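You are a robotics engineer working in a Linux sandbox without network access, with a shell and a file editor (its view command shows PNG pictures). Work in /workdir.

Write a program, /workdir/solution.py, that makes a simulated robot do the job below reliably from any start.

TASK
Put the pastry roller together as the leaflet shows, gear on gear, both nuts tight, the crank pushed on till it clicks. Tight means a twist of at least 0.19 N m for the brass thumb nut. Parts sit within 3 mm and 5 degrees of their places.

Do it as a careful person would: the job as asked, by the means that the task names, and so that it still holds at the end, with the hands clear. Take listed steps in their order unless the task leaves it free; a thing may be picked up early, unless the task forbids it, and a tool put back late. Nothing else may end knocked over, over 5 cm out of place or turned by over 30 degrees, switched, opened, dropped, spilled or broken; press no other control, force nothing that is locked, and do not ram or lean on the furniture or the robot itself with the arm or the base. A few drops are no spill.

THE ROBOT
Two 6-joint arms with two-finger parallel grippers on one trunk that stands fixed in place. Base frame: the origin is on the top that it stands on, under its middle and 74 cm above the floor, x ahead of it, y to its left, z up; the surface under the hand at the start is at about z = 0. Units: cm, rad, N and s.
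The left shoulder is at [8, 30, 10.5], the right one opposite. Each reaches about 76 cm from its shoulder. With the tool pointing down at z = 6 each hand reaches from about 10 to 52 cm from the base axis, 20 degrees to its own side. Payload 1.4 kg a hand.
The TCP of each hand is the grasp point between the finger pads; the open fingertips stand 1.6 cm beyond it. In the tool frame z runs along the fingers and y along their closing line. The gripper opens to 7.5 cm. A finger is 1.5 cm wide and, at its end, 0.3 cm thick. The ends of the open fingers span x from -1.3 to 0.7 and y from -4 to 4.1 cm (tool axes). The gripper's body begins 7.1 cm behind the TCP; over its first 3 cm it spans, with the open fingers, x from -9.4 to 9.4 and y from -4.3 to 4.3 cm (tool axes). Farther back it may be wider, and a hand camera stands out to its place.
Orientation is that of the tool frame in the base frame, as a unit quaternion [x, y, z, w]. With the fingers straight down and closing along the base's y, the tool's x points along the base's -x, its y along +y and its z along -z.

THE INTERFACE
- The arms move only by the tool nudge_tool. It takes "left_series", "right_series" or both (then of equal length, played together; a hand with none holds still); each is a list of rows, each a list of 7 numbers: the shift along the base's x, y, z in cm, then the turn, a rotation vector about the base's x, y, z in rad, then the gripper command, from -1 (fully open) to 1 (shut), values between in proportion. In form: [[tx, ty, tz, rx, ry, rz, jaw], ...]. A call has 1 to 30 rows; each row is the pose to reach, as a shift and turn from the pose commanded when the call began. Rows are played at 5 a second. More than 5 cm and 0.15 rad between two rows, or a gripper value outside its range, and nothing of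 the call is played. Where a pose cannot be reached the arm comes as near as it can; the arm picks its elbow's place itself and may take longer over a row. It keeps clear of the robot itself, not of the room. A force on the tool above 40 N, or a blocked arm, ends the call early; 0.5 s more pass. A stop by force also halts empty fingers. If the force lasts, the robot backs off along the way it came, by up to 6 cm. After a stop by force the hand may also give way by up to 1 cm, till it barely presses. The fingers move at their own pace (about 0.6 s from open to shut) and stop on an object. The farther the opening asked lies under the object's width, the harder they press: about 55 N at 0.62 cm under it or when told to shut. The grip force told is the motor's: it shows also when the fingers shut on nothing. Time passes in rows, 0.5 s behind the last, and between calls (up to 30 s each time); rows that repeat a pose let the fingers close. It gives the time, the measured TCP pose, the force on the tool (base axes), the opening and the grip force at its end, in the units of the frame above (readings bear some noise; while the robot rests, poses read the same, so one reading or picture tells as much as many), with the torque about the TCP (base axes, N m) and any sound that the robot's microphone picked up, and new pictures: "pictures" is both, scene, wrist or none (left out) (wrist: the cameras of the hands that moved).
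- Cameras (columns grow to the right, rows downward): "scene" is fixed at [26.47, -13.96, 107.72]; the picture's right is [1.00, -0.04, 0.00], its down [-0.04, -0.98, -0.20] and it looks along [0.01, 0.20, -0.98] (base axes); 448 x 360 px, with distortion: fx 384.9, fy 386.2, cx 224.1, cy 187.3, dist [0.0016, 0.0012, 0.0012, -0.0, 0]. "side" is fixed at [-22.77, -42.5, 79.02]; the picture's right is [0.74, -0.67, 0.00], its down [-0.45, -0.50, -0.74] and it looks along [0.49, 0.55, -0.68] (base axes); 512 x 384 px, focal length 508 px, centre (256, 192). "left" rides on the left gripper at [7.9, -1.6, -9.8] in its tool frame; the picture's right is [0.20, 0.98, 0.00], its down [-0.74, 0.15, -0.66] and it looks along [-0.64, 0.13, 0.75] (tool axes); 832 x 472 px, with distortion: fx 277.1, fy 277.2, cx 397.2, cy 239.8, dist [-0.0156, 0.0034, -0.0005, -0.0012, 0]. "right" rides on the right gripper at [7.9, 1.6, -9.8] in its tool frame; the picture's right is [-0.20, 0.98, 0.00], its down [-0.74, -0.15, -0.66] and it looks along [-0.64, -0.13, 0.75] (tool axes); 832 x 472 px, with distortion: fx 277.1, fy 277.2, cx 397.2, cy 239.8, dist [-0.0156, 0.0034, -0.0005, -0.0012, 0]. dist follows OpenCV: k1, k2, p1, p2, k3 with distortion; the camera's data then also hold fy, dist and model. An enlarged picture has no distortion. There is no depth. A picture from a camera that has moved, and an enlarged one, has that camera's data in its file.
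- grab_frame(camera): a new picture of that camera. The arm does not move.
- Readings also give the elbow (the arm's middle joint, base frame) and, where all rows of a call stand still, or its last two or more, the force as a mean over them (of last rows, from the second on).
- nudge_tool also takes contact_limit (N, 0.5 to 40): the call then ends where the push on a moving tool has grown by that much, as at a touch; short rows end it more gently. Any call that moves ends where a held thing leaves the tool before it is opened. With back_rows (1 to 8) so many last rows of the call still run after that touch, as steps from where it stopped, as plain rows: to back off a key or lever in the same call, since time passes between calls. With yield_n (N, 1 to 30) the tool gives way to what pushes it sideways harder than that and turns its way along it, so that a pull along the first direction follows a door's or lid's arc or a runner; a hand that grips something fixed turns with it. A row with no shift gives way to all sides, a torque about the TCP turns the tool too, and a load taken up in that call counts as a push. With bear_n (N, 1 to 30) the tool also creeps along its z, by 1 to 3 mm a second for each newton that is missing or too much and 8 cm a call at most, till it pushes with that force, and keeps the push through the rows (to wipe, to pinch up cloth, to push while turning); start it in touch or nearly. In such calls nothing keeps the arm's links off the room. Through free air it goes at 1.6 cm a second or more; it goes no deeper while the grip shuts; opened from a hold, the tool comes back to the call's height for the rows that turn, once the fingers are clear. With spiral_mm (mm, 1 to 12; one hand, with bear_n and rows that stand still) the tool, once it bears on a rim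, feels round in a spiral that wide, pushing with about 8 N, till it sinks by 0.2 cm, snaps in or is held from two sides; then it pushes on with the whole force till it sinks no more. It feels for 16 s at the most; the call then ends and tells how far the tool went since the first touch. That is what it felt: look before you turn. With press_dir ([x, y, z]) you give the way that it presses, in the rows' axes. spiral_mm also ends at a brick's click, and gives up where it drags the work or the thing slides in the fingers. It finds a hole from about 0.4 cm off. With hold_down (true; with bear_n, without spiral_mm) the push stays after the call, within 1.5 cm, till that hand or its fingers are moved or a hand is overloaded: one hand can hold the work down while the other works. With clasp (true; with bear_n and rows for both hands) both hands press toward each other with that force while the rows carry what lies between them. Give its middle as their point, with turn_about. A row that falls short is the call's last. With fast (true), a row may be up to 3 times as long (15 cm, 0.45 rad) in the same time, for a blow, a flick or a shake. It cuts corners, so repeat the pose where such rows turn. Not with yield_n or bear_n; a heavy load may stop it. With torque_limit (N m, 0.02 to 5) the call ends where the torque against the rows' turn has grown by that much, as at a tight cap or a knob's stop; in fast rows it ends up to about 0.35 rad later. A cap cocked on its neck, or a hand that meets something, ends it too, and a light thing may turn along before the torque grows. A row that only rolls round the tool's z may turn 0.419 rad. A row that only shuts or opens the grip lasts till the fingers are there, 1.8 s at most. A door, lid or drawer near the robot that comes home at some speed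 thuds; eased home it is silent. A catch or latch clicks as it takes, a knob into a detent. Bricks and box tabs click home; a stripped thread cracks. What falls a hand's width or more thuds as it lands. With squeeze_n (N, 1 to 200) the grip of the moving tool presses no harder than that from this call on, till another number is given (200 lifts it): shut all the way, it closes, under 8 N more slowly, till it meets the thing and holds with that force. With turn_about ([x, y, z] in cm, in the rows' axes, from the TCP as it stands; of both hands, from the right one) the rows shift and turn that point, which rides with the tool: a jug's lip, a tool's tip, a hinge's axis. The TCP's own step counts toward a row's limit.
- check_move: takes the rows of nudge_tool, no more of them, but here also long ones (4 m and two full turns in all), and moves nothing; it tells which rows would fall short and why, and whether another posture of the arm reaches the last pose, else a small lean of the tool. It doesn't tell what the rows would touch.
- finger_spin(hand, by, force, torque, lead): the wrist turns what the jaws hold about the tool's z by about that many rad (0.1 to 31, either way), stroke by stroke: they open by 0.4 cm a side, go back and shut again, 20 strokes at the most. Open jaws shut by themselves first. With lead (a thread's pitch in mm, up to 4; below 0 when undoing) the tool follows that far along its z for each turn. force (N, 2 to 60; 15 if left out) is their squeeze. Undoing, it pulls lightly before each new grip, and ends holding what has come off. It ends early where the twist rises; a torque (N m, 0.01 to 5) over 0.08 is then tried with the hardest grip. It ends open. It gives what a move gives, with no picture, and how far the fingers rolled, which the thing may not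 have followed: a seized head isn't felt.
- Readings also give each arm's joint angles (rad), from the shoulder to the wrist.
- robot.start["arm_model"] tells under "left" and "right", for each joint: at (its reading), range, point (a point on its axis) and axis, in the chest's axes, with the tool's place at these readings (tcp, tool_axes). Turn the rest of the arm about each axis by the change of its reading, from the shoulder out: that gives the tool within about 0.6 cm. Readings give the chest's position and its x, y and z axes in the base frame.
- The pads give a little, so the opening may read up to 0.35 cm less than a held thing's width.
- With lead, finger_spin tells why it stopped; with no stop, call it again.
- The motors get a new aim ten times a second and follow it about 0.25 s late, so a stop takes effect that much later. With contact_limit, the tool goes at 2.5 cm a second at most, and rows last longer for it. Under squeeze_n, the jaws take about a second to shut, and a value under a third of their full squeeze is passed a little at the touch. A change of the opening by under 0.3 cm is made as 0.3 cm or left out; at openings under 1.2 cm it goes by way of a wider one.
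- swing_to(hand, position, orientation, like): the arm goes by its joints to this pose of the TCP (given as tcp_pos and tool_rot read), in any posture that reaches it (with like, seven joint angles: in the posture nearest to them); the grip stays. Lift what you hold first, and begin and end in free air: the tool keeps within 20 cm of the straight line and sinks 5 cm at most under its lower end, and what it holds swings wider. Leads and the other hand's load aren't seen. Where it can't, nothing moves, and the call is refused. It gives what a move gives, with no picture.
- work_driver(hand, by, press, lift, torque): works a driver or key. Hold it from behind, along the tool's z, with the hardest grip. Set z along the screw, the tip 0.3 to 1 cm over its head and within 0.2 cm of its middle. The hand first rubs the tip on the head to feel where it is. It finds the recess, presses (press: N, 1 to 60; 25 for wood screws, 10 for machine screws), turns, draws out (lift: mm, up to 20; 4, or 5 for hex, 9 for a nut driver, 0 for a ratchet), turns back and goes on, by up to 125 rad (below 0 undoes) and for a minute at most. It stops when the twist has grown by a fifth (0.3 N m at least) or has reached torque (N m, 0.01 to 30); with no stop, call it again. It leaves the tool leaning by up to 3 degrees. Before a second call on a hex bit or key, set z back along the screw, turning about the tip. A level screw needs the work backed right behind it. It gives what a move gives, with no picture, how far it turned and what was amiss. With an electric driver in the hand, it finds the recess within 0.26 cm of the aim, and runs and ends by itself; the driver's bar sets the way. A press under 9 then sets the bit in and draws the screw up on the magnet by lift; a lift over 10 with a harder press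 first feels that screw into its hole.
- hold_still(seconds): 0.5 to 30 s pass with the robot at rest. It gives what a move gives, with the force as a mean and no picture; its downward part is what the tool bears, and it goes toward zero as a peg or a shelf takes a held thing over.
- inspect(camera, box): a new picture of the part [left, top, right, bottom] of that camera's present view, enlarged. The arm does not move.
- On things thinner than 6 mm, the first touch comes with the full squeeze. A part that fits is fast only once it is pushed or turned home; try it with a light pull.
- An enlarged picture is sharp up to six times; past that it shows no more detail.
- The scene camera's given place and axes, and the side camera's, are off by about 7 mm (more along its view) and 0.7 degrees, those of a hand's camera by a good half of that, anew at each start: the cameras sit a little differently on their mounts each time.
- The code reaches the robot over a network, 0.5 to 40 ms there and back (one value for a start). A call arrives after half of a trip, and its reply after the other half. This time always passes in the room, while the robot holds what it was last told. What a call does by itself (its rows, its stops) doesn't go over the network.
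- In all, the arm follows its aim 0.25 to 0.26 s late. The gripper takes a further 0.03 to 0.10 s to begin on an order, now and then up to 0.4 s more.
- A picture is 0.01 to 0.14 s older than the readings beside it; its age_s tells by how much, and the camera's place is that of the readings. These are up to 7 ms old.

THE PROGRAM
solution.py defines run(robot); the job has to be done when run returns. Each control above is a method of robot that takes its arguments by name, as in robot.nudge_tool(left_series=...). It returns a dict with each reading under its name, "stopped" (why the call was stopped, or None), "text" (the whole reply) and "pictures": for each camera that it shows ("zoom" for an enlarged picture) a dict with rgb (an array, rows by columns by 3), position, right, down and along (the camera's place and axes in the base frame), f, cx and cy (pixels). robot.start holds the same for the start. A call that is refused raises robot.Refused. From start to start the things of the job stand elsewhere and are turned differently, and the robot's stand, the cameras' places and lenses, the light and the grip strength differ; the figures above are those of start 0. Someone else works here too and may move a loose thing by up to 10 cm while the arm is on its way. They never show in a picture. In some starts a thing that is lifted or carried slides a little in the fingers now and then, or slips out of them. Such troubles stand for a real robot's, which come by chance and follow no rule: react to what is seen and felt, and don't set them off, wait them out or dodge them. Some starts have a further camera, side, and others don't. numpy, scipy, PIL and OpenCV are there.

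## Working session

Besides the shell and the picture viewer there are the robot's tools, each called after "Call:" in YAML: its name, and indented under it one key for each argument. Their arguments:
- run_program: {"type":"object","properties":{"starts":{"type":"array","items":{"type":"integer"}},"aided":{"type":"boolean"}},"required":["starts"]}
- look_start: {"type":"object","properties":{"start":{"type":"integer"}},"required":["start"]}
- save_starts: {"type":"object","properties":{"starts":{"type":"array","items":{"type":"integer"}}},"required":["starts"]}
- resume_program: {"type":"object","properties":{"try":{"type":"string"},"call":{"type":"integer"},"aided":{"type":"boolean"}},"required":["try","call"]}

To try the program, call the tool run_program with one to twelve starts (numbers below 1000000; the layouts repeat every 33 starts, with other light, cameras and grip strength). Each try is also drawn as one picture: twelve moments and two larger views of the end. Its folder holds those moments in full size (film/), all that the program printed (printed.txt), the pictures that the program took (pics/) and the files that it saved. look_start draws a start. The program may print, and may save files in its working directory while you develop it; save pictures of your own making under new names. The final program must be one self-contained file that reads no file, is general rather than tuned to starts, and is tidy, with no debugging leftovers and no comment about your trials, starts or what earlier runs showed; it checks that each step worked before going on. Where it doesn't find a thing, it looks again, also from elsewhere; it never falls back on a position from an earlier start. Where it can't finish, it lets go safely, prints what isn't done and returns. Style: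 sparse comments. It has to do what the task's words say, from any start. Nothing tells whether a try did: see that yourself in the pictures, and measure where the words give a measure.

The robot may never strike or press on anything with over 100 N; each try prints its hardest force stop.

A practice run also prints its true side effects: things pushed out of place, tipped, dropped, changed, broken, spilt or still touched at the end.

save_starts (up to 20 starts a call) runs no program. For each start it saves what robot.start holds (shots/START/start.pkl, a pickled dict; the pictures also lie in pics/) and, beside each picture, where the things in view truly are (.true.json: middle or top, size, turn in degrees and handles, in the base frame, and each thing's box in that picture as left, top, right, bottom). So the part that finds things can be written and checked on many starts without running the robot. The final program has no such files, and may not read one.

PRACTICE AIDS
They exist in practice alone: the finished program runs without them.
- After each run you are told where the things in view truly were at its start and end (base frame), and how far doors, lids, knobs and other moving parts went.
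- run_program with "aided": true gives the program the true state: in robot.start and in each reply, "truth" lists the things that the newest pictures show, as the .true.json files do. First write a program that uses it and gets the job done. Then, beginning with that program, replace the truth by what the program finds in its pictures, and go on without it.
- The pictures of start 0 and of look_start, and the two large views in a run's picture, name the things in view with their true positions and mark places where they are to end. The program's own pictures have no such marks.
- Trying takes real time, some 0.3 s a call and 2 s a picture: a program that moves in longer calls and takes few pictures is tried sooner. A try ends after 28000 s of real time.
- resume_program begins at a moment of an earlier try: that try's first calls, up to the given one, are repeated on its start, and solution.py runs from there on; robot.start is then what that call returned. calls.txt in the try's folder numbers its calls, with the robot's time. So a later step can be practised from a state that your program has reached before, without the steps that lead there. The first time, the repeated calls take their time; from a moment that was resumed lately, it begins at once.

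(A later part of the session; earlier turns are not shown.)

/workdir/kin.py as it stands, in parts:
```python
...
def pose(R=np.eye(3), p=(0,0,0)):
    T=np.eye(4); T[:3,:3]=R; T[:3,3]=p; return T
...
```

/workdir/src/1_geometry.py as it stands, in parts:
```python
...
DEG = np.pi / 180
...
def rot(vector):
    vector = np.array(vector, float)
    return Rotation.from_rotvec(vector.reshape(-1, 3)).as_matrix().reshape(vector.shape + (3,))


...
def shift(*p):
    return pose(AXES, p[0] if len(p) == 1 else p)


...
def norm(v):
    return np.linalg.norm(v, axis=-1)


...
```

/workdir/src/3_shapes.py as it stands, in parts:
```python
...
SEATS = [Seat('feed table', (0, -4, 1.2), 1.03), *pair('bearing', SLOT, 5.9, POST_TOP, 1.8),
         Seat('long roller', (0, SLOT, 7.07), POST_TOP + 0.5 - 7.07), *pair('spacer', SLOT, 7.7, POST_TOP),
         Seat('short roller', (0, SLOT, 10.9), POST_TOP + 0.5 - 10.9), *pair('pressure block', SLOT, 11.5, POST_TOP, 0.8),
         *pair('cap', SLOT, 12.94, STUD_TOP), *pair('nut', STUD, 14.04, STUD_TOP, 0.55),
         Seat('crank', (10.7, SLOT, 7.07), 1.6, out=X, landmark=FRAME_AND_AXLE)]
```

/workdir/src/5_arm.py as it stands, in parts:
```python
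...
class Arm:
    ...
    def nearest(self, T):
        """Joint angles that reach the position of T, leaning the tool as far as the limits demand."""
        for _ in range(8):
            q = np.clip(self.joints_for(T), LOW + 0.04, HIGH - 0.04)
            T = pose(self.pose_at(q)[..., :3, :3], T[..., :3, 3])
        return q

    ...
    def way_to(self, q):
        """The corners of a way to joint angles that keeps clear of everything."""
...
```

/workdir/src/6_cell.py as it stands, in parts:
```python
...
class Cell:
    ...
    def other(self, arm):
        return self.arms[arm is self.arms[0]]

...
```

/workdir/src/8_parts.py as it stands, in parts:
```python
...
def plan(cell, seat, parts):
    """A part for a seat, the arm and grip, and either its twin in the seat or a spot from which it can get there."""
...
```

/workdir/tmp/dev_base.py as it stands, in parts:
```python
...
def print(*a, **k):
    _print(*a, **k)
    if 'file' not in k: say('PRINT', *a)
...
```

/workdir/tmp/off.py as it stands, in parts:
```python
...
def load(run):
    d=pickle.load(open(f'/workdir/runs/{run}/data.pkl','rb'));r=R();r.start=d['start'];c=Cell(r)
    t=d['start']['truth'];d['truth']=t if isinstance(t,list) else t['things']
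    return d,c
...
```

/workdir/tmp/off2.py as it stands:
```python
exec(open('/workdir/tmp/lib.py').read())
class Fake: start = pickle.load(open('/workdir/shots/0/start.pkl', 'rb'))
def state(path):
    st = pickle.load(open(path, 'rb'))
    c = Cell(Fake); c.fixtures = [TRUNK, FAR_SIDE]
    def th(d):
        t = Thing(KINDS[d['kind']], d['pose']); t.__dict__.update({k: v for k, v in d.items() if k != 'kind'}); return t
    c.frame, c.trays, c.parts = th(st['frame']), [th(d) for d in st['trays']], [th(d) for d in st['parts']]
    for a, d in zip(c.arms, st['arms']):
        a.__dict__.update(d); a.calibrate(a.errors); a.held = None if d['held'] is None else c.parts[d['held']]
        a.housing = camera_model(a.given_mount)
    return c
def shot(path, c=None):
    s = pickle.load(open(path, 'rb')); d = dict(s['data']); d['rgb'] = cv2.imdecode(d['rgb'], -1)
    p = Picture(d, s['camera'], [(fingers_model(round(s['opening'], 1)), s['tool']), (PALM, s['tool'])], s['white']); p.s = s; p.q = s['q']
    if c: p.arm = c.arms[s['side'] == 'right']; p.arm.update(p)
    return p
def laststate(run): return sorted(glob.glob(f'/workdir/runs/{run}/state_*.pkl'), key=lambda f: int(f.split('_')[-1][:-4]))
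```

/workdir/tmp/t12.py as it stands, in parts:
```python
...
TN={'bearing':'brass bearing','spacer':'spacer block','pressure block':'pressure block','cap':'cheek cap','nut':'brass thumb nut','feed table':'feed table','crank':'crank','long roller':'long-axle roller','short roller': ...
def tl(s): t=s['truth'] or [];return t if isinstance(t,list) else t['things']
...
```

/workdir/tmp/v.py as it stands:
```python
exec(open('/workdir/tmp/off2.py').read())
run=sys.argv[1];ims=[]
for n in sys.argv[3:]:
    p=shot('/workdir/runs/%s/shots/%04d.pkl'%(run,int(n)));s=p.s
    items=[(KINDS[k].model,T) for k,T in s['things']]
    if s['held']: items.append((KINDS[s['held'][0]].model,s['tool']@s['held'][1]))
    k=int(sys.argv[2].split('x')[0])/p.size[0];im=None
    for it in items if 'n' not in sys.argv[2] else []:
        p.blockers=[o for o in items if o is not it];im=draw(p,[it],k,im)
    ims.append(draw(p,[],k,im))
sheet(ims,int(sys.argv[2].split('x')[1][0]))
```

```bash
cd /workdir && tail -5 runs/030_start58/log.txt; cat runs/030_start58/printed.txt | tail -20; tail -3 runs/030_start58/calls.txt | cut -c1-300; echo; cat runs/030_start53/log.txt | cut -c1-200; for s in 1 6 12 37 42 47 54 57 63 33; do tail -1 runs/030_start$s/log.txt | cut -c1-40; done
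```

```text
[206 540s 708] seated 1.6666666666666667 [0.03 0.02 1.43] [0.3, -0.4, 0.9]
[206 540s 708] seated 1.6666666666666667 [0.03 0.02 1.43] [0.3, -0.4, 0.9]
[206 540s 708] seated 1.6666666666666667 [0.03 0.02 1.43] [0.3, -0.4, 0.9]
[209 543s 712] gauge bearing 0.62 [-0.03  0.04 -0.04 -0.21 -0.76  0.63] [-0.    0.06  0.02]
[209 543s 712] saved SEAT 3
207 540.8 s nudge_tool
208 543.1 s nudge_tool
209 543.1 s inspect

[58 196s 229] tray [(array([31.94,  6.82,  0.31]), np.float64(1.36)), (array([31.94,  6.82,  0.32]), np.float64(1.36))]
[58 196s 229] tray [31.98  6.69  0.19] 1.3984104088299516
[58 196s 234] found nut [(array([42.08,  0.84,  1.03]), array([-0.,  0.,  1.]), 1.17)]
[58 196s 240] found nut [(array([21.51, 13.13,  1.31]), array([ 0., -0.,  1.]), 0.94)]
[58 196s 247] found cap [(array([38.91,  7.51,  0.4 ]), array([-0.,  0.,  1.]), 1.4)]
[58 196s 253] found cap [(array([38.79, 13.43,  0.52]), array([ 0., -0.,  1.]), 1.34)]
[58 196s 260] found pressure block [(array([22.52, -0.01,  0.85]), array([-0., -0.,  1.]), 1.17)]
[58 196s 268] found pressure block [(array([28.28,  0.06,  0.8 ]), array([-0.,  0.,  1.]), 1.07)]
[58 196s 278] found spacer [(array([22.31,  6.94,  2.8 ]), array([-0.,  0.,  1.]), 1.13)]
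[58 196s 283] found spacer [(array([29.  ,  7.09,  2.76]), array([-0., -0.,  1.]), 1.07)]
[58 196s 288] found bearing [(array([28.86, 13.36,  1.73]), array([ 0., -0.,  1.]), 0.92)]
[58 196s 292] found bearing [(array([36.  ,  1.27,  1.65]), array([0., 0., 1.]), 0.42)]
[63 223s 320] found bearing [(array([36.3 ,  1.29,  1.01]), array([0., 0., 1.]), 0.42)]
[68 240s 353] found bearing [(array([36.02,  0.98,  1.01]), array([-0., -0.,  1.]), 0.39)]
[73 262s 378] found bearing [(array([ 17.66, -55.14,   1.14]), array([-0., -0.,  1.]), 0.49)]
[73 262s 378] PRINT Stopped: not found: bearing. Not done: feed table, bearing, bearing, long roller, spacer, spacer, short roller, pressure block, pressure block, cap, cap, nut, nut, crank.
[801 1940s 2799] PRINT The pastry roller
[504 1235s 1979] PRINT The pastry roller
[608 1472s 2265] PRINT Stopped: the cran
[605 1448s 2361] PRINT The right hand st
[624 1525s 2326] PRINT Stopped: the nut 
[870 2167s 3097] laid [-0.02  0.03  0.31
[487 1208s 1625] PRINT Stopped: the cap 
[527 1360s 1894]   note 14 3.3 ['stops s
[350 933s 1205] PRINT Stopped: the cap c
[753 1897s 2676] PRINT Stopped: the nut 
```

```bash
cd /workdir && dmesg 2>/dev/null | tail -5; cat > tmp/c3.py <<'EOF'
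exec(open('/workdir/tmp/off2.py').read())
import resource
mem=lambda: resource.getrusage(0).ru_maxrss//1024
print(mem())
c=state('runs/030_start58/state_209.pkl');print(mem())
seat=SEATS[3];t0=time.time()
r=plan(c,seat,[p for p in c.parts if p.kind is seat.kind and p.seat is None]);print(mem(),time.time()-t0,r[1].side,r[4])
r[1].way_to(r[1].nearest(shift(0,0,4)@r[0].pose@r[2]));print(mem(),time.time()-t0)
c.other(r[1]).way_to(c.other(r[1]).parked);print(mem(),time.time()-t0)
EOF
OMP_NUM_THREADS=1 python tmp/c3.py
```

```text
102
277
866 2.273420810699463 right [[  0.066   0.998   0.     14.514]
 [ -0.998   0.066   0.    -12.482]
 [  0.      0.      1.      1.85 ]
 [  0.      0.      0.      1.   ]]
866 2.3117477893829346
866 2.397365093231201
```

View /workdir/runs/030_start58/film.png

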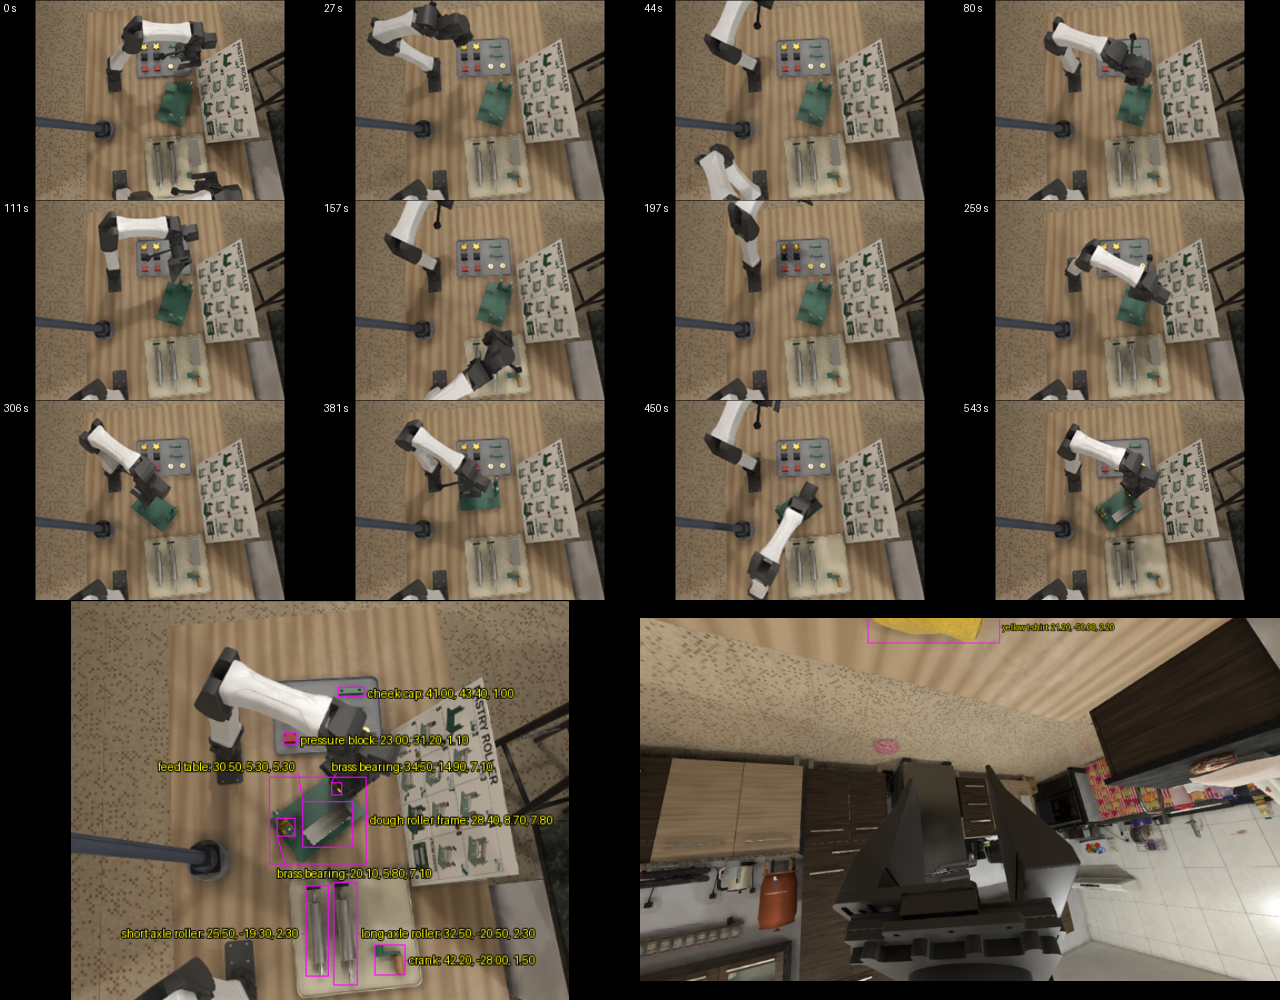

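```bash
cd /workdir && export OMP_NUM_THREADS=1; ls runs/030_start53/shots | tail -9 | tr '\n' ' '; python tmp/v.py 030_start53 620x2n $(ls runs/030_start53/shots | tail -8 | head -4 | sed 's/.pkl//'); for s in 1 6 12 37 42 47 54 57 63 58 33; do echo $s $(awk '/survey/{exit} /found/{gsub(/[()\[\]]/,"");printf "%s %s, ", substr($5,1,3), $NF}' runs/030_start$s/log.txt); done
```

```text
0052.pkl 0056.pkl 0058.pkl 0060.pkl 0063.pkl 0065.pkl 0068.pkl 0071.pkl 0073.pkl 1 nut 1.68, nut 1.61, cap 1.6, cap 1.51, pre 1.47, pre 1.38, spa 1.45, spa 1.4, bea 1.21, bea 1.12, sho 1.21, sho 1.2, cra 1.19, fee 1.16,
6 nut 1.53, nut 1.54, cap 1.62, cap 1.58, pre 1.43, pre 1.34, spa 1.42, spa 1.35, bea 1.14, bea 1.12, sho 1.27, sho 1.26, cra 1.2, fee 1.36,
12 nut 1.45, nut 1.42, cap 1.51, cap 1.47, pre 1.44, pre 1.4, spa 1.59, spa 1.48, bea 1.28, bea 1.21, sho 1.18, sho 1.15, cra 1.24, fee 1.11,
37 nut 1.73, nut 1.7, cap 1.53, cap 1.46, pre 1.66, pre 1.51, spa 1.37, spa 1.35, bea 1.15, bea 1.03, sho 1.34, sho 1.19, cra 1.08, fee 1.36,
42 nut 1.71, nut 1.65, cap 1.75, cap 1.63, pre 1.54, pre 1.46, spa 1.44, spa 1.41, bea 1.31, bea 1.31, sho 1.05, sho 1.15, cra 1.12, fee 1.18,
47 nut 1.8, nut 1.78, cap 1.62, cap 1.56, pre 1.56, pre 1.49, spa 1.46, spa 1.4, bea 1.2, bea 1.08, sho 1.18, sho 1.12, cra 0.93, fee 0.85,
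54 nut 1.62, nut 1.6, cap 1.59, cap 1.56, pre 1.41, pre 1.4, spa 1.36, spa 1.34, bea 1.09, bea 1.0, sho 1.28, sho 1.2, cra 1.23, fee 1.18,
57 nut 1.09, nut 0.98, cap 1.04, cap 1.0, pre 0.99, pre 0.81, spa 1.05, spa 1.0, bea 0.86, bea 0.85, pre 0.87, bea 0.86, sho 1.27, sho 1.23, cra 1.06, fee 1.38,
63 nut 1.78, nut 1.73, cap 1.45, cap 1.43, pre 1.25, pre 1.23, spa 1.39, spa 1.23, bea 1.1, bea 1.09, sho 1.41, sho 1.3, cra 1.14, fee 1.17,
58 nut 1.64, nut 1.6, cap 1.56, cap 1.49, pre 1.52, pre 1.5, spa 1.45, spa 1.33, bea 1.14, bea 1.03, sho 1.15, sho 1.0, cra 1.08, fee 1.26,
33 nut 1.61, nut 1.59, cap 1.61, cap 1.57, pre 1.69, pre 1.62, spa 1.52, spa 1.51, bea 1.36, bea 1.34, sho 1.22, sho 1.18, cra 1.06, fee 1.31,
```

View /workdir/tmp/a.png

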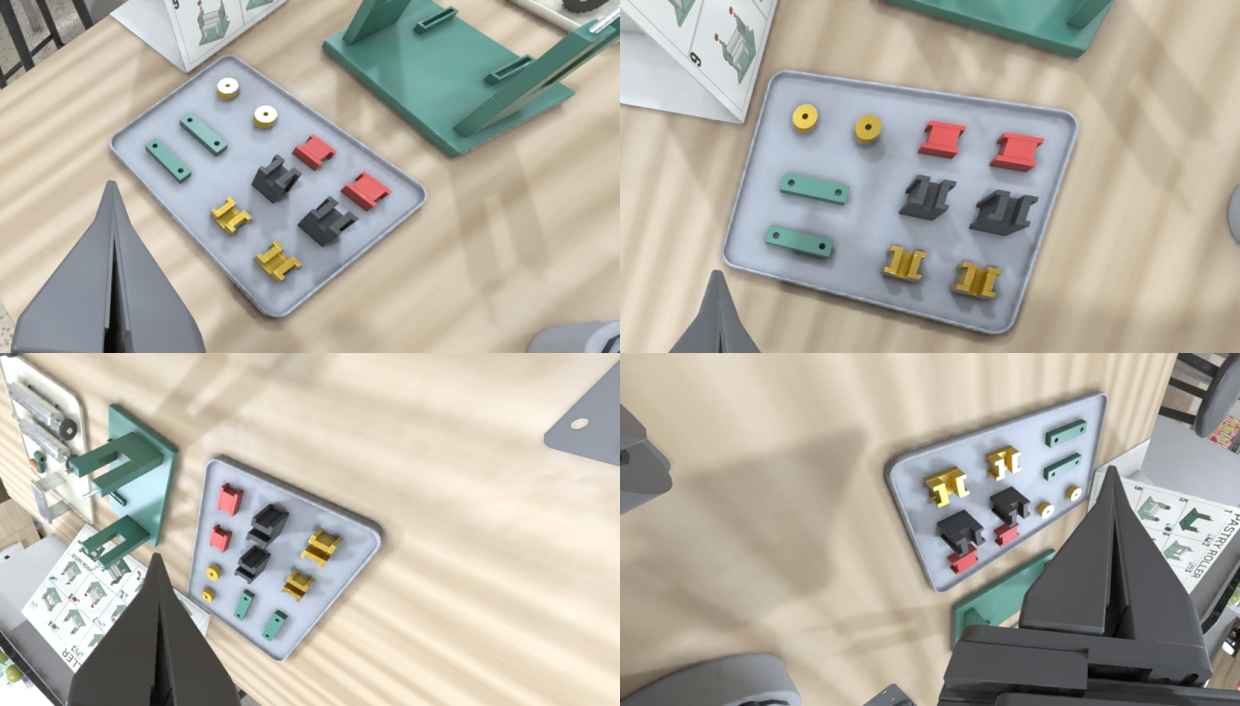

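```bash
cd /workdir && export OMP_NUM_THREADS=1; cat > tmp/c4.py <<'EOF'
exec(open('/workdir/tmp/t12.py').read().split("if __name__")[0])
import re
for s in sys.argv[1:]:
    run='030_start'+s;st=laststate(run)
    if not st: continue
    c=state(st[0]);n=int(st[0].split('_')[-1][:-4]);L=open(f'runs/{run}/log.txt').read()
    print(s,re.findall('survey (.*)',L)[0])
    for a in c.arms: print('   ',a.side,(a.errors*np.r_[[57]*6,1,1,1,57,57,57,1,1,1,57,57,57]).round(1))
    T={}
    for f in sorted(glob.glob(f'runs/{run}/shots/*.pkl')):
        if int(f[-8:-4])<=n:
            for x in tl(pickle.load(open(f,'rb'))): T[x['name'],tuple(np.round(x['centre'],0))]=x
    e=[min((np.array(p.centre-x['centre']) for x in T.values() if x['name']==TN[p.kind.name]),key=norm).round(1) for p in c.parts]
    print('   ',*e)
EOF
python tmp/c4.py 1 6 12 37 42 47 54 57 63 58 33
```

```text
1 [7, 7] [35.83 10.79] -45.4
    left [-0.1  0.2  0.   0.8  1.2 -0.1  0.   0.1 -0.1 -0.  -1.  -0.  -0.5  0.2  0.5 -0.1 -0.1 -0.3]
    right [ 0.7  0.9 -0.7  0.3 -0.7  0.7 -0.  -0.1 -0.1 -0.2 -1.2  0.  -0.4  0.2 -0.7 -0.6  0.3  0.5]
    [-0.5  0.4  0. ] [-0.6  0.3 -0. ] [-0.6  0.3 -0. ] [-0.6  0.4 -0. ] [-0.6  0.3  0. ] [-0.6  0.3  0. ] [-0.6  0.3  0. ] [-0.6  0.3  0. ] [-0.6  0.3  0. ] [-0.6  0.3  0. ] [-0.4  0.  -0.3] [-0.5 -0.  -0.2] [-0.4  0.   0.1] [-0.1  0.2 -0.5]
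6 [7, 7] [36.97 19.19] 19.7
    left [ 1.3 -0.1 -0.  -2.2 -0.4 -1.6  0.  -0.   0.1 -0.  -0.5  0.  -0.4 -0.1  0.5 -0.2  0.4 -0.3]
    right [ 1.3  0.   0.5 -5.6 -0.7 -0.8 -0.   0.   0.2  0.8 -0.8  0.   0.1 -0.1 -0.3  0.   0.1  0.2]
    [ 0.6  0.5 -0.1] [ 0.6  0.4 -0.1] [ 0.5  0.5 -0.2] [ 0.4  0.5 -0.2] [ 0.6  0.3 -0. ] [ 0.6  0.2 -0. ] [ 0.6  0.2 -0.1] [ 0.4  0.3 -0.1] [ 0.4  0.2 -0.2] [ 0.3  0.3 -0.2] [ 1.5  0.3 -0.2] [ 1.5  0.2 -0.2] [1.6 0.4 0.1] [ 1.4  0.5 -0.2]
12 [7, 7] [ 29.58 -17.2 ] 161.8
    left [ 0.6 -0.3  0.1  1.8  0.5 -1.2  0.   0.1 -0.2  0.  -0.5  0.  -0.1 -0.   0.5  0.1  0.  -0. ]
    right [ 1.4  0.2  0.5 -0.8 -0.9  1.6 -0.  -0.1  0.2  0.1 -1.   0.   0.1 -0.1  0.3 -0.3 -0.2 -0.1]
    [-0.5  0.4 -0.4] [-0.5  0.5 -0.4] [-0.6  0.4 -0.4] [-0.7  0.4 -0.4] [-0.6  0.2 -0.1] [-0.6  0.3 -0.2] [-0.7  0.2 -0.1] [-0.6  0.3 -0.2] [-0.7  0.3 -0.1] [-0.7  0.3 -0.2] [ 0.4  0.4 -0.3] [ 0.4  0.3 -0.3] [ 0.5  0.5 -0. ] [ 0.5  0.5 -0.2]
37 [7, 7] [26.08  8.87] -123.4
    left [-0.6  0.8 -0.3 -2.   0.3  1.2 -0.  -0.   0.  -0.2 -1.3 -0.  -0.4 -0.3 -0.8 -0.   0.1 -0.2]
    right [-0.5 -0.1  0.3 -0.9 -0.1  0.6  0.   0.   0.1 -0.1 -0.7 -0.  -0.1  0.   0.3  0.4  0.4  0. ]
    [ 0.7 -0.2  0. ] [ 0.7 -0.2 -0. ] [ 0.6 -0.2  0.1] [ 0.7 -0.2  0. ] [ 0.7 -0.1  0. ] [ 0.7 -0.1 -0. ] [ 0.7 -0.1 -0. ] [ 0.7 -0.1 -0.1] [ 0.8 -0.1 -0.1] [ 0.8 -0.1 -0. ] [ 0.2 -0.2 -0.2] [ 0.1 -0.3 -0.2] [ 0.1 -0.3  0. ] [ 0.3 -0.4 -0.4]
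42 [7, 7] [30.75  8.93] 141.6
    left [ 0.3  0.4  0.2  1.5  1.1 -1.8  0.   0.  -0.1 -0.1 -1.1  0.   0.1  0.2  0.1  0.2 -0.1 -0.1]
    right [ 1.5  0.2 -1.   0.4 -2.2  1.2 -0.  -0.  -0.2 -0.  -0.7  0.   0.3 -0.3 -0.4 -0.1  0.1 -0.1]
    [-1.   0.3 -0.1] [-1.   0.3 -0.1] [-1.   0.4 -0.2] [-1.1  0.4 -0.2] [-1.   0.2  0. ] [-1.   0.2  0. ] [-1.1  0.2 -0.1] [-1.   0.2 -0. ] [-1.1  0.2 -0.1] [-1.1  0.2 -0.1] [-0.5  0.2 -0.2] [-0.1  0.3 -0.2] [ 0.2  0.4 -0.3] [-0.   0.5 -0.3]
47 [7, 7] [35.71  8.95] -74.4
    left [-1.1  0.3 -0.6 -0.1 -1.5  3.7 -0.   0.3 -0.2  0.2 -0.9 -0.  -0.3 -0.4  0.3  0.2 -0.3 -0.4]
    right [-1.9  0.7 -0.1  2.8  1.4  4.1  0.  -0.3 -0.3 -0.2 -1.7 -0.   0.1 -0.1 -0.  -0.1 -0.2  0. ]
    [ 0.  -0.7 -0.2] [ 0.  -0.5 -0.2] [ 0.2 -0.6 -0.2] [ 0.4 -0.6 -0.2] [-0.  -0.  -0.2] [-0.  -0.2 -0.1] [ 0.2  0.  -0.1] [ 0.2 -0.2 -0.1] [ 0.4  0.  -0.2] [ 0.4 -0.2 -0.1] [-1.5 -0.3 -0.1] [-1.4 -0.6 -0.2] [-1.9 -0.6  0.3] [-14.9 -17.    0.5]
54 [7, 7] [32.09 10.  ] 158.1
    left [ 0.8  0.8  0.5  2.6  1.  -0.3  0.  -0.1 -0.1  0.  -1.5  0.  -0.5 -0.  -0.3  0.  -0.1  0.2]
    right [ 1.4  0.6  0.2  0.4 -1.3 -0.8 -0.   0.1  0.   0.1 -1.2  0.  -0.2 -0.   1.7  0.   0.1  0. ]
    [-1.6  0.6 -0.1] [-1.6  0.5 -0. ] [-1.7  0.5 -0.2] [-1.7  0.6 -0.2] [-1.6  0.3 -0.1] [-1.5  0.2 -0. ] [-1.7  0.4  0.2] [-1.7  0.3 -0.1] [-1.8  0.3  0. ] [-1.9  0.3 -0.1] [-0.6  0.2 -0.2] [-0.7  0.2  0.1] [-0.5  0.5 -0.1] [-0.9  0.5 -0.1]
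57 [7, 7] [30.43  9.43] 178.2
    left [ 0.6  0.3 -0.3 -3.6 -2.8 -4.2  0.   0.1  0.   0.1 -1.   0.  -0.1 -0.1 -0.3 -0.  -0.  -0.1]
    right [-0.4 -0.1 -0.7 -1.3 -0.2 -1.8 -0.  -0.1 -0.1 -0.2 -0.5 -0.  -0.3 -0.5  0.8 -0.2  0.   0.1]
    [ 1.4 -0.9 -0.7] [ 1.3 -0.8 -0.2] [ 1.6 -0.8 -1.1] [ 1.6 -0.9 -1.2] [ 1.2 -0.7 -0.3] [ 0.6 -1.2 -0.6] [ 1.2 -0.5 -0.2] [ 1.2 -0.5 -0.5] [ 0.7 -0.4  0.1] [ 1.3 -0.5  0.1] [ 7.5 -1.2 -0.1] [-6.4  0.2 -0.2] [ 0.6 -0.5 -0. ] [ 0.9 -0.7 -0.4]
63 [7, 7] [32.89  8.89] 107.9
    left [ 0.3  0.6 -0.7  1.1 -0.5  0.2  0.   0.1 -0.3  0.1 -1.2  0.   0.3 -0.1 -0.2  0.  -0.   0.3]
    right [-0.1  1.  -0.3 -0.   0.8  0.5 -0.  -0.1 -0.1  0.  -1.6 -0.   0.4 -0.1 -0.6  0.  -0.1  0.2]
    [-0.3  0.1 -0.5] [-0.2  0.1 -0.5] [-0.2  0.3 -0.7] [-0.2  0.2 -0.7] [-0.4  0.1 -0.3] [-0.4  0.1 -0.4] [-0.4  0.1 -0.3] [-0.5  0.2 -0.4] [-0.5  0.2 -0.4] [-0.5  0.2 -0.4] [-0.3  0.2 -0.3] [-0.2  0.2 -0.4] [-0.1  0.1 -0.2] [ 0.   0.3 -0.3]
58 [7, 7] [36.6  11.06] -111.2
    left [ 1.5  0.4 -0.3  2.2 -0.2 -3.   0.   0.2 -0.3  0.1 -1.   0.  -0.6 -0.  -0.4  0.2  0.1 -0.2]
    right [ 1.   0.  -0.5 -1.6  2.1 -1.9 -0.  -0.2 -0.1 -0.1 -0.8  0.  -0.2  0.2 -0.9 -0.1 -0.5 -0.2]
    [-1.1  0.8  0.1] [-1.1  1.   0.2] [-1.3  0.8  0.2] [-1.5  0.9  0.1] [-1.1  0.4  0.2] [-1.1  0.6  0.2] [-1.3  0.4  0.1] [-1.3  0.6  0.1] [-1.4  0.4  0. ] [-1.4  0.6  0.1] [ 0.2  0.3 -0.3] [-0.2  0.2  0.1] [ 0.5  1.  -0.3] [ 0.1  1.1 -0.5]
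33 [7, 7] [37.67 11.99] -178.7
    left [-0.3  0.4 -0.9  0.   2.4  1.4  0.  -0.  -0.3 -0.1 -0.9 -0.   0.  -0.1  0.3  0.4  0.3 -0.1]
    right [ 0.4  0.3 -0.3 -1.5  0.3  0.  -0.   0.   0.1 -0.2 -0.8  0.  -0.4 -0.2 -0.8  0.2 -0.4 -0.1]
    [0.  0.6 0.3] [-0.   0.6  0.4] [-0.1  0.6  0.3] [-0.1  0.5  0.3] [0.1 0.5 0.2] [0.1 0.5 0.1] [0.  0.5 0.2] [0.  0.5 0.1] [-0.1  0.5  0.2] [-0.   0.4  0.1] [-6.6  1.1 -0.2] [ 7.2 -0.9  0. ] [0.3 0.2 0.3] [0.3 0.1 0. ]
```

```bash
cd /workdir && export OMP_NUM_THREADS=1; show(){ awk -v a="$2" -v b="$3" '{n=substr($1,2)+0} n>=a&&n<=b' runs/$1/log.txt | grep -v "learn" | cut -c1-${4:-170}; }; grep -n "SEAT 1[12]\|PRINT" runs/030_start42/log.txt | head -5;  grep -n "SEAT 1[12]\|PRINT" runs/030_start33/log.txt | head -7
cat > tmp/show.sh <<'EOF'
#!/bin/sh
awk -v a="$2" -v b="$3" '{n=substr($1,2)+0} n>=a&&n<=b' /workdir/runs/$1/log.txt | grep -v "${5:-learn}" | sed 's/array(//g; s/np.float64//g; s/^\[\([0-9]*\) [0-9]*s [0-9]*\]/\1/; s/  */ /g' | uniq | cut -c1-${4:-170}
EOF
chmod +x tmp/show.sh
```

```text
233:[298 768s 1002] PRINT Mishap: the short roller is not where it was.
371:[428 1088s 1456] saved SEAT 11
454:[543 1317s 2088] saved SEAT 12
481:[578 1415s 2210] PRINT Mishap: the nut is not in its place.
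487:[591 1450s 2251] PRINT Mishap: the nut could not be turned upright.
79:[210 568s 718] PRINT Mishap: the feed table slipped from the fingers.
162:[288 763s 935] PRINT Mishap: the long roller is not where it was.
193:[329 886s 1095] PRINT Mishap: the long roller stuck on its way in.
423:[544 1426s 1861] saved SEAT 11
495:[618 1614s 2248] PRINT Mishap: the nut is not in its place.
540:[717 1811s 2593] saved SEAT 12
541:[717 1811s 2595] PRINT Mishap: no hand can bring the nut to its place.
```

```bash
cd /workdir && export OMP_NUM_THREADS=1; tmp/show.sh 030_start42 428 591 150 "learn\|stroke\|tight"; echo;  tmp/show.sh 030_start33 544 660 150 "learn\|stroke\|tight"
```

```text
428 gauge cap 0.75 [ 0.01 -0.09 -0.04 1. -0.75 -1.96] [-0.03 0.34 0.3 ]
428 saved SEAT 11
428 FETCH nut left [-0.34 0. 1.87] [ 0.24 0. -0.97] [ -0. -0. -120.] False
430 confirm nut 0.65 1.02 [ 0.15 0.11 -0.15 -0. 0. -0. ]
432 gripped 2.47 [ 0.01 -0.03 0.13]
433 see_held 0.15 0.73 [-0.03 0.01 0.13 0.18 0.17 0. ] 93
434 lowest [0.39 0.39 0.5 0.58 0.72 0.85 0.99 1.05 1.19 1.32] 0.27776775947458
437 see_held 0.09666666666666666 0.67 [-0.01 0. 0.02 0.11 -0.2 0. ] 85
437 see_frame 0.48 [-0.14 -0.27 -0.2 -0.07 -0.54 0.78] 0.28625465645396336
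437 lowest [0.4 0.4 0.49 0.57 0.7 0.84 0.97 1.04 1.17 1.31] 0.27845400751127314
439 see_held 0.043333333333333335 0.67 [-0.01 -0. 0. 0.06 0.13 -0. ] 85
439 see_frame 0.63 [ 0.04 0.15 -0. 0.05 -0.04 -0.14] 0.2830935415752564
442 before [0.05 0.05 1.57]
443 after [-0.03 0.05 1.15]
444 after [-0.04 0.11 1.19]
445 after [-0.08 -0.09 0.87]
446 after [-0.11 -0.1 0.9 ]
449 see_held 0.06333333333333332 0.69 [ 0.01 0. -0. 0.01 -0.14 0. ] 89
449 see_frame 0.56 [ 0.12 -0.01 -0.09 -0.02 -0.17 0.2 ] 0.21620705639948626
449 lowest [0.4 0.4 0.49 0.57 0.7 0.84 0.97 1.04 1.17 1.31] 0.27982222025090664
451 see_held 0.043333333333333335 0.68 [ 0. -0.01 -0. -0.17 -0.03 -0. ] 87
451 see_frame 0.57 [ 0.02 0.15 -0.02 0.07 0.39 0.13] 0.13555899576719804
454 before [-0.06 0.04 1.58]
455 after [-0.13 0.03 1.28]
456 after [-0.17 0.01 1.28]
457 after [-0.14 0.15 1.26]
458 after [-0.27 -0.23 0.88]
461 see_held 0.06333333333333332 0.69 [-0.01 0. 0.01 0.12 0.21 0. ] 89
461 see_frame 0.56 [ 0.02 -0.05 -0.09 -0.12 -0.42 1.25] 0.11729601391577357
461 lowest [0.4 0.4 0.48 0.56 0.69 0.83 0.96 1.02 1.16 1.29] 0.28799809466874926
463 see_held 0.043333333333333335 0.7 [ 0.01 -0.01 -0. -0.16 -0.08 -0. ] 89
463 see_frame 0.56 [-0.04 0.03 -0.01 -0.01 0.05 -0.14] 0.10246634277524622
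466 before [-0.15 0.22 1.67]
467 after [-0.14 0.21 1.35]
468 after [-0.09 0.16 1.36]
469 after [-0.14 0.14 1.36]
470 after [-0.17 0.05 1.38]
473 see_held 0.06333333333333332 0.67 [ 0. 0.01 -0. 0.14 -0.04 0. ] 86
473 see_frame 0.56 [ 0.1 0.01 0.04 -0.16 -0.12 0.44] 0.1748228643741988
473 lowest [0.4 0.4 0.48 0.56 0.7 0.83 0.97 1.03 1.17 1.3 ] 0.28603958264069784
475 see_held 0.043333333333333335 0.71 [ 0. -0. -0. -0.07 0. -0. ] 90
475 see_frame 0.44 [-0.03 0.07 0. 0.22 0.32 -0.01] 0.11043063551906226
478 before [-0.14 -0.17 1.71]
479 after [-0.28 -0.39 0.67]
480 on stud [-0.31 -0.39 0.66]
483 gauge nut 0.57 [-0.05 0.07 0.48 -0.89 -1.27 0. ] [-0.11 -0.2 0.26]
534 gauge nut 0.64 [-0. -0.05 0.04 -0.63 -1.03 -0. ] [-0.1 -0.34 0.06]
543 saved SEAT 12
543 FETCH nut left [-0.3 -0.17 1.87] [ 0.21 0.12 -0.97] [ -0. -0. -120.] False
545 confirm nut 0.64 0.98 [ 0.14 0.29 -0.11 -0.01 0. 0.01]
547 gripped 2.47 [-0.01 -0.03 0.11]
548 see_held 0.15 0.71 [-0.05 -0.02 0.1 0.14 0.12 0. ] 92
549 lowest [0.74 0.73 0.73 0.73 0.76 0.77 0.88 1.01 1.14 1.28] 0.26588128799406374
552 see_held 0.09666666666666666 0.76 [-0.04 -0.02 0.03 -0.23 0.42 -0. ] 99
552 see_frame 0.33 [-0.35 0.38 0.2 -0.04 -0.22 1.65] 0.28336492156612425
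552 lowest [0.74 0.73 0.73 0.73 0.73 0.76 0.85 0.96 1.09 1.22] 0.26482092830070836
554 see_held 0.043333333333333335 0.73 [ 0.02 0.01 -0.01 0.08 -0.33 -0. ] 94
554 see_frame 0.42 [ 0.03 0.01 -0. -0.03 0.16 -0.05] 0.3089594379050144
557 before [0.06 0. 1.63]
558 after [ 0.04 -0.03 0.7 ]
559 on stud [ 0.02 -0.03 0.68]
560 note 3 1.1 ['heard: thud'] {'heard': 'thud'}
562 gauge nut 0.22 [ 0.05 -0.16 -0.65 1.23 5.36 -0.01] [-0.17 -0.06 0.38]
565 gauge nut 0.09 [ 0.01 0.03 0.07 -0.41 2.47 0. ] [0.01 0.05 0.01]
568 gauge nut 0.09 [-0.09 0. 0.83 0.06 -2.8 -0. ] [ 0.08 0.17 -0.04]
571 gauge nut 0.21 [ 0.01 0.02 0.1 0.92 -0.34 -0. ] [ 0.3 -0.79 -0.01]
573 gauge nut 0.11 [-0.05 -0.03 -1.5 -1.59 -1.54 0. ] [ 0.13 -0.08 -0.01]
576 gauge nut 0.17 [ 0. 0.03 -0.12 0.56 -0.73 -0. ] [ 0.14 -0.51 0.52]
578 PRINT Mishap: the nut is not in its place.
579 ALL ler frame [27.9, 9.8, 7.8] y60 t0; s bearing [21.9, 3.4, 7.1] y-120 t0; s bearing [30.3, 18.2, 7.1] y-120 t0; cer block [30.4, 18.2, 9.9] y61 
579 saved mishap
583 see_frame [(0.17), (0.5)] [-0.05 -0.74 0.08 -0. -0. -0.05]
587 found nut [([27.71, 22.7 , 1.49]), [ 0., 1., -0.]), 1.27), ([27.8 , 22.49, 0.84]), [0. , 0.6, 0.8]), 1.16), ([27.82, 22.59, 0.96]), [0. , 0.6, 0.8
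591 found nut [([28.14, 23.01, 1.39]), [0., 1., 0.]), 1.46), ([28.14, 23.01, 1.39]), [0., 1., 0.]), 1.46), ([27.68, 22.82, 1.39]), [-0., 1., -0.]), 1.
591 PRINT Mishap: the nut could not be turned upright.

544 gauge cap 0.72 [-0. -0.02 -0.04 0.89 -0.91 -1.88] [-0.1 0.36 0.35]
544 saved SEAT 11
544 FETCH nut left [-0.17 0.3 1.87] [ 0.12 -0.21 -0.97] [ 0. 0. -45.] False
546 confirm nut 0.73 1.01 [ 0.25 -0.12 -0.48 -0. 0. 0.01]
549 gripped 2.44 [0.07 0.05 0.19]
550 see_held 0.15 0.71 [ 0.03 0.03 0.12 0.18 -0.18 0.02] 88
551 lowest [0.57 0.59 0.59 0.64 0.73 0.86 1. 1.05 1.17 1.3 ] 0.23668387800415913
554 see_held 0.09666666666666666 0.83 [ 0. 0. 0.02 -0.26 -0.26 0. ] 101
554 see_frame 0.57 [-0.01 -0.17 -0.18 0.06 -0.39 0.71] 0.25666287571243457
554 lowest [0.54 0.6 0.59 0.63 0.71 0.85 0.98 1.04 1.16 1.29] 0.2340699816258962
556 see_held 0.043333333333333335 0.83 [ 0. -0. -0.02 0.19 0.15 -0. ] 101
556 see_frame 0.57 [ 0.08 0.21 0. -0.13 -0.03 -0.02] 0.2749633957340818
559 before [0.01 0.06 1.61]
560 after [-0.03 -0.04 1.18]
561 after [-0.05 0.05 1.17]
562 after [-0.07 -0.14 1.11]
563 after [-0.06 -0.04 1.18]
566 see_held 0.06333333333333332 0.84 [ 0.01 -0.01 -0. -0.22 -0.17 0. ] 101
566 see_frame 0.72 [ 0.03 0.06 -0.1 -0. -0.15 0.61] 0.2015881557320097
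566 lowest [0.56 0.6 0.59 0.65 0.74 0.88 1.01 1.05 1.18 1.32] 0.2371907470425061
568 see_held 0.043333333333333335 0.81 [-0. 0. 0. -0.01 -0.1 0. ] 97
568 see_frame 0.61 [-0.09 -0. -0.02 -0.17 -0.07 -0.01] 0.208641443617648
571 before [-0.1 0.01 1.7 ]
572 after [-0.11 -0.09 1.28]
573 after [-0.17 -0.03 1.29]
574 after [-0.23 0.02 1.28]
575 after [-0.14 -0.23 0.97]
578 see_held 0.06333333333333332 0.83 [ 0. -0. 0.01 -0.22 -0.17 0. ] 101
578 see_frame 0.59 [ 0.09 0.11 -0.08 0.23 0.32 -2.04] 0.057402054376445466
578 lowest [0.55 0.6 0.6 0.65 0.74 0.87 1.01 1.05 1.18 1.32] 0.2369542448983606
580 see_held 0.043333333333333335 0.83 [ 0. -0. -0.01 0.07 0.03 -0. ] 100
580 see_frame 0.73 [-0.04 0.02 -0.02 -0.2 -0.28 -0.29] 0.09927977204323463
582 before [-0.12 0.14 1.59]
583 after [-0.14 0.12 1.37]
584 after [-0.2 0.18 1.37]
585 after [-0.22 0.16 1.36]
586 after [-0.13 0.32 1.36]
589 see_held 0.06333333333333332 0.82 [ 0. 0. 0.01 -0.11 -0.1 0. ] 99
589 see_frame 0.57 [ 0.11 0.37 0.05 0.1 0.07 -1.26] 0.13375806010718572
589 lowest [0.54 0.6 0.6 0.65 0.74 0.88 1.01 1.05 1.18 1.32] 0.23505900001780367
591 see_held 0.043333333333333335 0.81 [-0. -0. -0.01 0.02 0.06 -0. ] 98
591 see_frame 0.75 [-0.09 0.02 -0.01 -0.07 0.04 0.05] 0.1280113263746452
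594 before [-0.09 -0.28 1.69]
595 after [-0.14 -0.24 1.31]
596 after [-0.04 -0.25 1.33]
597 after [-0.05 -0.26 1.32]
598 after [0.15 0.23 0.84]
599 on stud [0.06 0.22 0.83]
600 note 3 1.1 ['heard: thud'] {'heard': 'thud'}
602 gauge nut 0.24 [-0.02 -0.01 0.01 -0.44 1.15 0. ] [0.03 0.2 0.29]
605 gauge nut 0.13 [ 0.2 0.03 -0.27 -2.7 4.73 -0.04] [ 0.05 -0.28 -0.47]
607 gauge nut 0.19 [ 0.01 0.01 0.46 -1.16 4.07 0. ] [-0.15 -0.59 -0.5 ]
610 gauge nut 0.08 [-0.02 0.03 0.13 -0.44 0.67 0. ] [-0.24 -0.3 -0.02]
613 gauge nut 0.14 [-0.03 0.07 0.19 -2.98 0.11 -0. ] [ 0.1 -0.35 -0.1 ]
616 gauge nut 0.11 [-0.01 0.01 0.02 0.07 -0.03 -0. ] [-0.02 -0.57 0.13]
618 PRINT Mishap: the nut is not in its place.
619 ALL ler frame [30.6, 10.4, 7.8] y56 t0; s bearing [33.7, 18.7, 7.1] y-124 t0; s bearing [24.2, 4.5, 7.1] y-124 t0; cer block [33.6, 18.6, 9.9] y56
619 saved mishap
624 see_frame [(0.28), (0.43)] [ 0.24 -0.32 -0.23 -0.01 0.01 0.05]
628 found nut [([18.26, 10.15, 0.56]), [0., 0., 1.]), 1.55), ([18.27, 10.15, 0.5 ]), [ 0., -0., 1.]), 1.55), ([18.24, 10.13, 0.64]), [ 0., -0., 1.]), 
632 found nut [([18.27, 10. , 0.52]), [0.1, 0.1, 1. ]), 1.5), ([18.27, 10.02, 0.48]), [0. , 0.1, 1. ]), 1.49), ([18.24, 9.99, 0.61]), [0.1, 0.1, 1. ])
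632 FETCH nut left [0. 0.34 1.87] [-0. -0.24 -0.97] [ 0. 0. -15.] False
635 confirm nut 0.73 1.03 [ 0.2 -0.11 -0.56 -0. 0. 0. ]
639 gripped 2.48 [0.03 0.07 0.07]
640 see_held 0.15 0.72 [ 0.03 -0.05 0.11 0.18 -0.12 0.02] 95
641 lowest [0.52 0.56 0.6 0.6 0.7 0.79 0.92 1.03 1.09 1.23] 0.2442236456611102
644 see_held 0.09666666666666666 0.83 [ 0. 0.03 0.03 -0.23 -0.12 0. ] 109
644 see_frame 0.61 [-0.02 -0.06 0. 0.21 0.23 0.02] 0.25084417953352656
644 lowest [0.48 0.56 0.6 0.6 0.67 0.76 0.89 1.03 1.06 1.2 ] 0.23908238183149044
646 see_held 0.043333333333333335 0.8 [-0. -0.01 -0.01 0.04 0.1 -0. ] 105
646 see_frame 0.48 [ 0.01 -0.03 -0. -0.21 -0.13 0.05] 0.2854116655047559
648 before [ 0.02 -0.02 1.54]
649 after [-0.1 0.02 0.54]
650 on stud [-0.11 0.01 0.52]
653 gauge nut 0.59 [-0.04 0.22 0.45 -1.94 -0.86 0. ] [0.06 0.57 0.3 ]
```

```bash
cd /workdir && export OMP_NUM_THREADS=1; cat > tmp/c5.py <<'EOF'
exec(open('/workdir/tmp/t12.py').read().split("if __name__")[0])
run=sys.argv[1]
for n in map(int,sys.argv[2:]):
    s=pickle.load(open(f'/workdir/runs/{run}/shots/%04d.pkl'%n,'rb'));T=tl(s)
    F=[x for x in T if 'frame' in x['name']][0]
    B=np.array([x['centre'] for x in T if x['name'] in('cheek cap','spacer block','brass bearing','pressure block') and x['centre'][2]>6])
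    N=[x for x in T if 'nut' in x['name'] and x['centre'][2]>15.3]
    x=N[0];near=B[norm(B[:,:2]-x['centre'][:2])<6].mean(0)
    print(n,F['centre'],F['yaw'],'nut rel. stud',(rot(-F['yaw']*DEG*Z)@(x['centre']-near))[:2]-[0,2.5],'out',round(x['centre'][2]-15.14,2),'tilt',x.get('tilt'))
EOF
python tmp/c5.py 030_start42 437 439 449 451 461 463 473 475 552 554; python tmp/c5.py 030_start33 554 556 566 568 578 580 589 591 644 646;  python tmp/v.py 030_start42 620x2 439 463 552 554
```

```text
437 [27.9, 9.8, 7.8] 60.0 nut rel. stud [0.297 0.385] out 3.16 tilt 1
439 [27.9, 9.8, 7.8] 60.0 nut rel. stud [0.087 0.149] out 1.66 tilt 0
449 [27.9, 9.8, 7.8] 60.0 nut rel. stud [0.124 0.285] out 2.06 tilt 1
451 [27.9, 9.8, 7.8] 60.0 nut rel. stud [0.261 0.249] out 1.76 tilt 0
461 [27.9, 9.8, 7.8] 60.0 nut rel. stud [0.297 0.385] out 1.96 tilt 1
463 [27.9, 9.8, 7.8] 60.0 nut rel. stud [0.247 0.472] out 1.66 tilt 0
473 [27.9, 9.8, 7.8] 60.0 nut rel. stud [0.024 0.458] out 1.66 tilt 1
475 [27.9, 9.8, 7.8] 60.0 nut rel. stud [0.211 0.335] out 1.56 tilt 1
552 [27.9, 9.8, 7.8] 60.0 nut rel. stud [0.034 1.041] out 2.46 tilt 0
554 [27.9, 9.8, 7.8] 60.0 nut rel. stud [-0.326  1.065] out 1.76 tilt 1
554 [30.6, 10.4, 7.8] 56.0 nut rel. stud [0.192 0.434] out 3.46 tilt 0
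556 [30.6, 10.4, 7.8] 56.0 nut rel. stud [-0.057  0.266] out 1.76 tilt 1
566 [30.6, 10.4, 7.8] 56.0 nut rel. stud [0.165 0.295] out 2.16 tilt 1
568 [30.6, 10.4, 7.8] 56.0 nut rel. stud [0.082 0.239] out 1.86 tilt 0
578 [30.6, 10.4, 7.8] 56.0 nut rel. stud [0.082 0.239] out 1.96 tilt 1
580 [30.6, 10.4, 7.8] 56.0 nut rel. stud [0.192 0.434] out 1.66 tilt 0
589 [30.6, 10.4, 7.8] 56.0 nut rel. stud [0.024 0.683] out 1.86 tilt 1
591 [30.6, 10.4, 7.8] 56.0 nut rel. stud [0.273 0.851] out 1.56 tilt 0
644 [30.6, 10.4, 7.8] 56.0 nut rel. stud [-0.057  0.266] out 2.76 tilt 0
646 [30.6, 10.4, 7.8] 56.0 nut rel. stud [0.111 0.018] out 1.76 tilt 0
```

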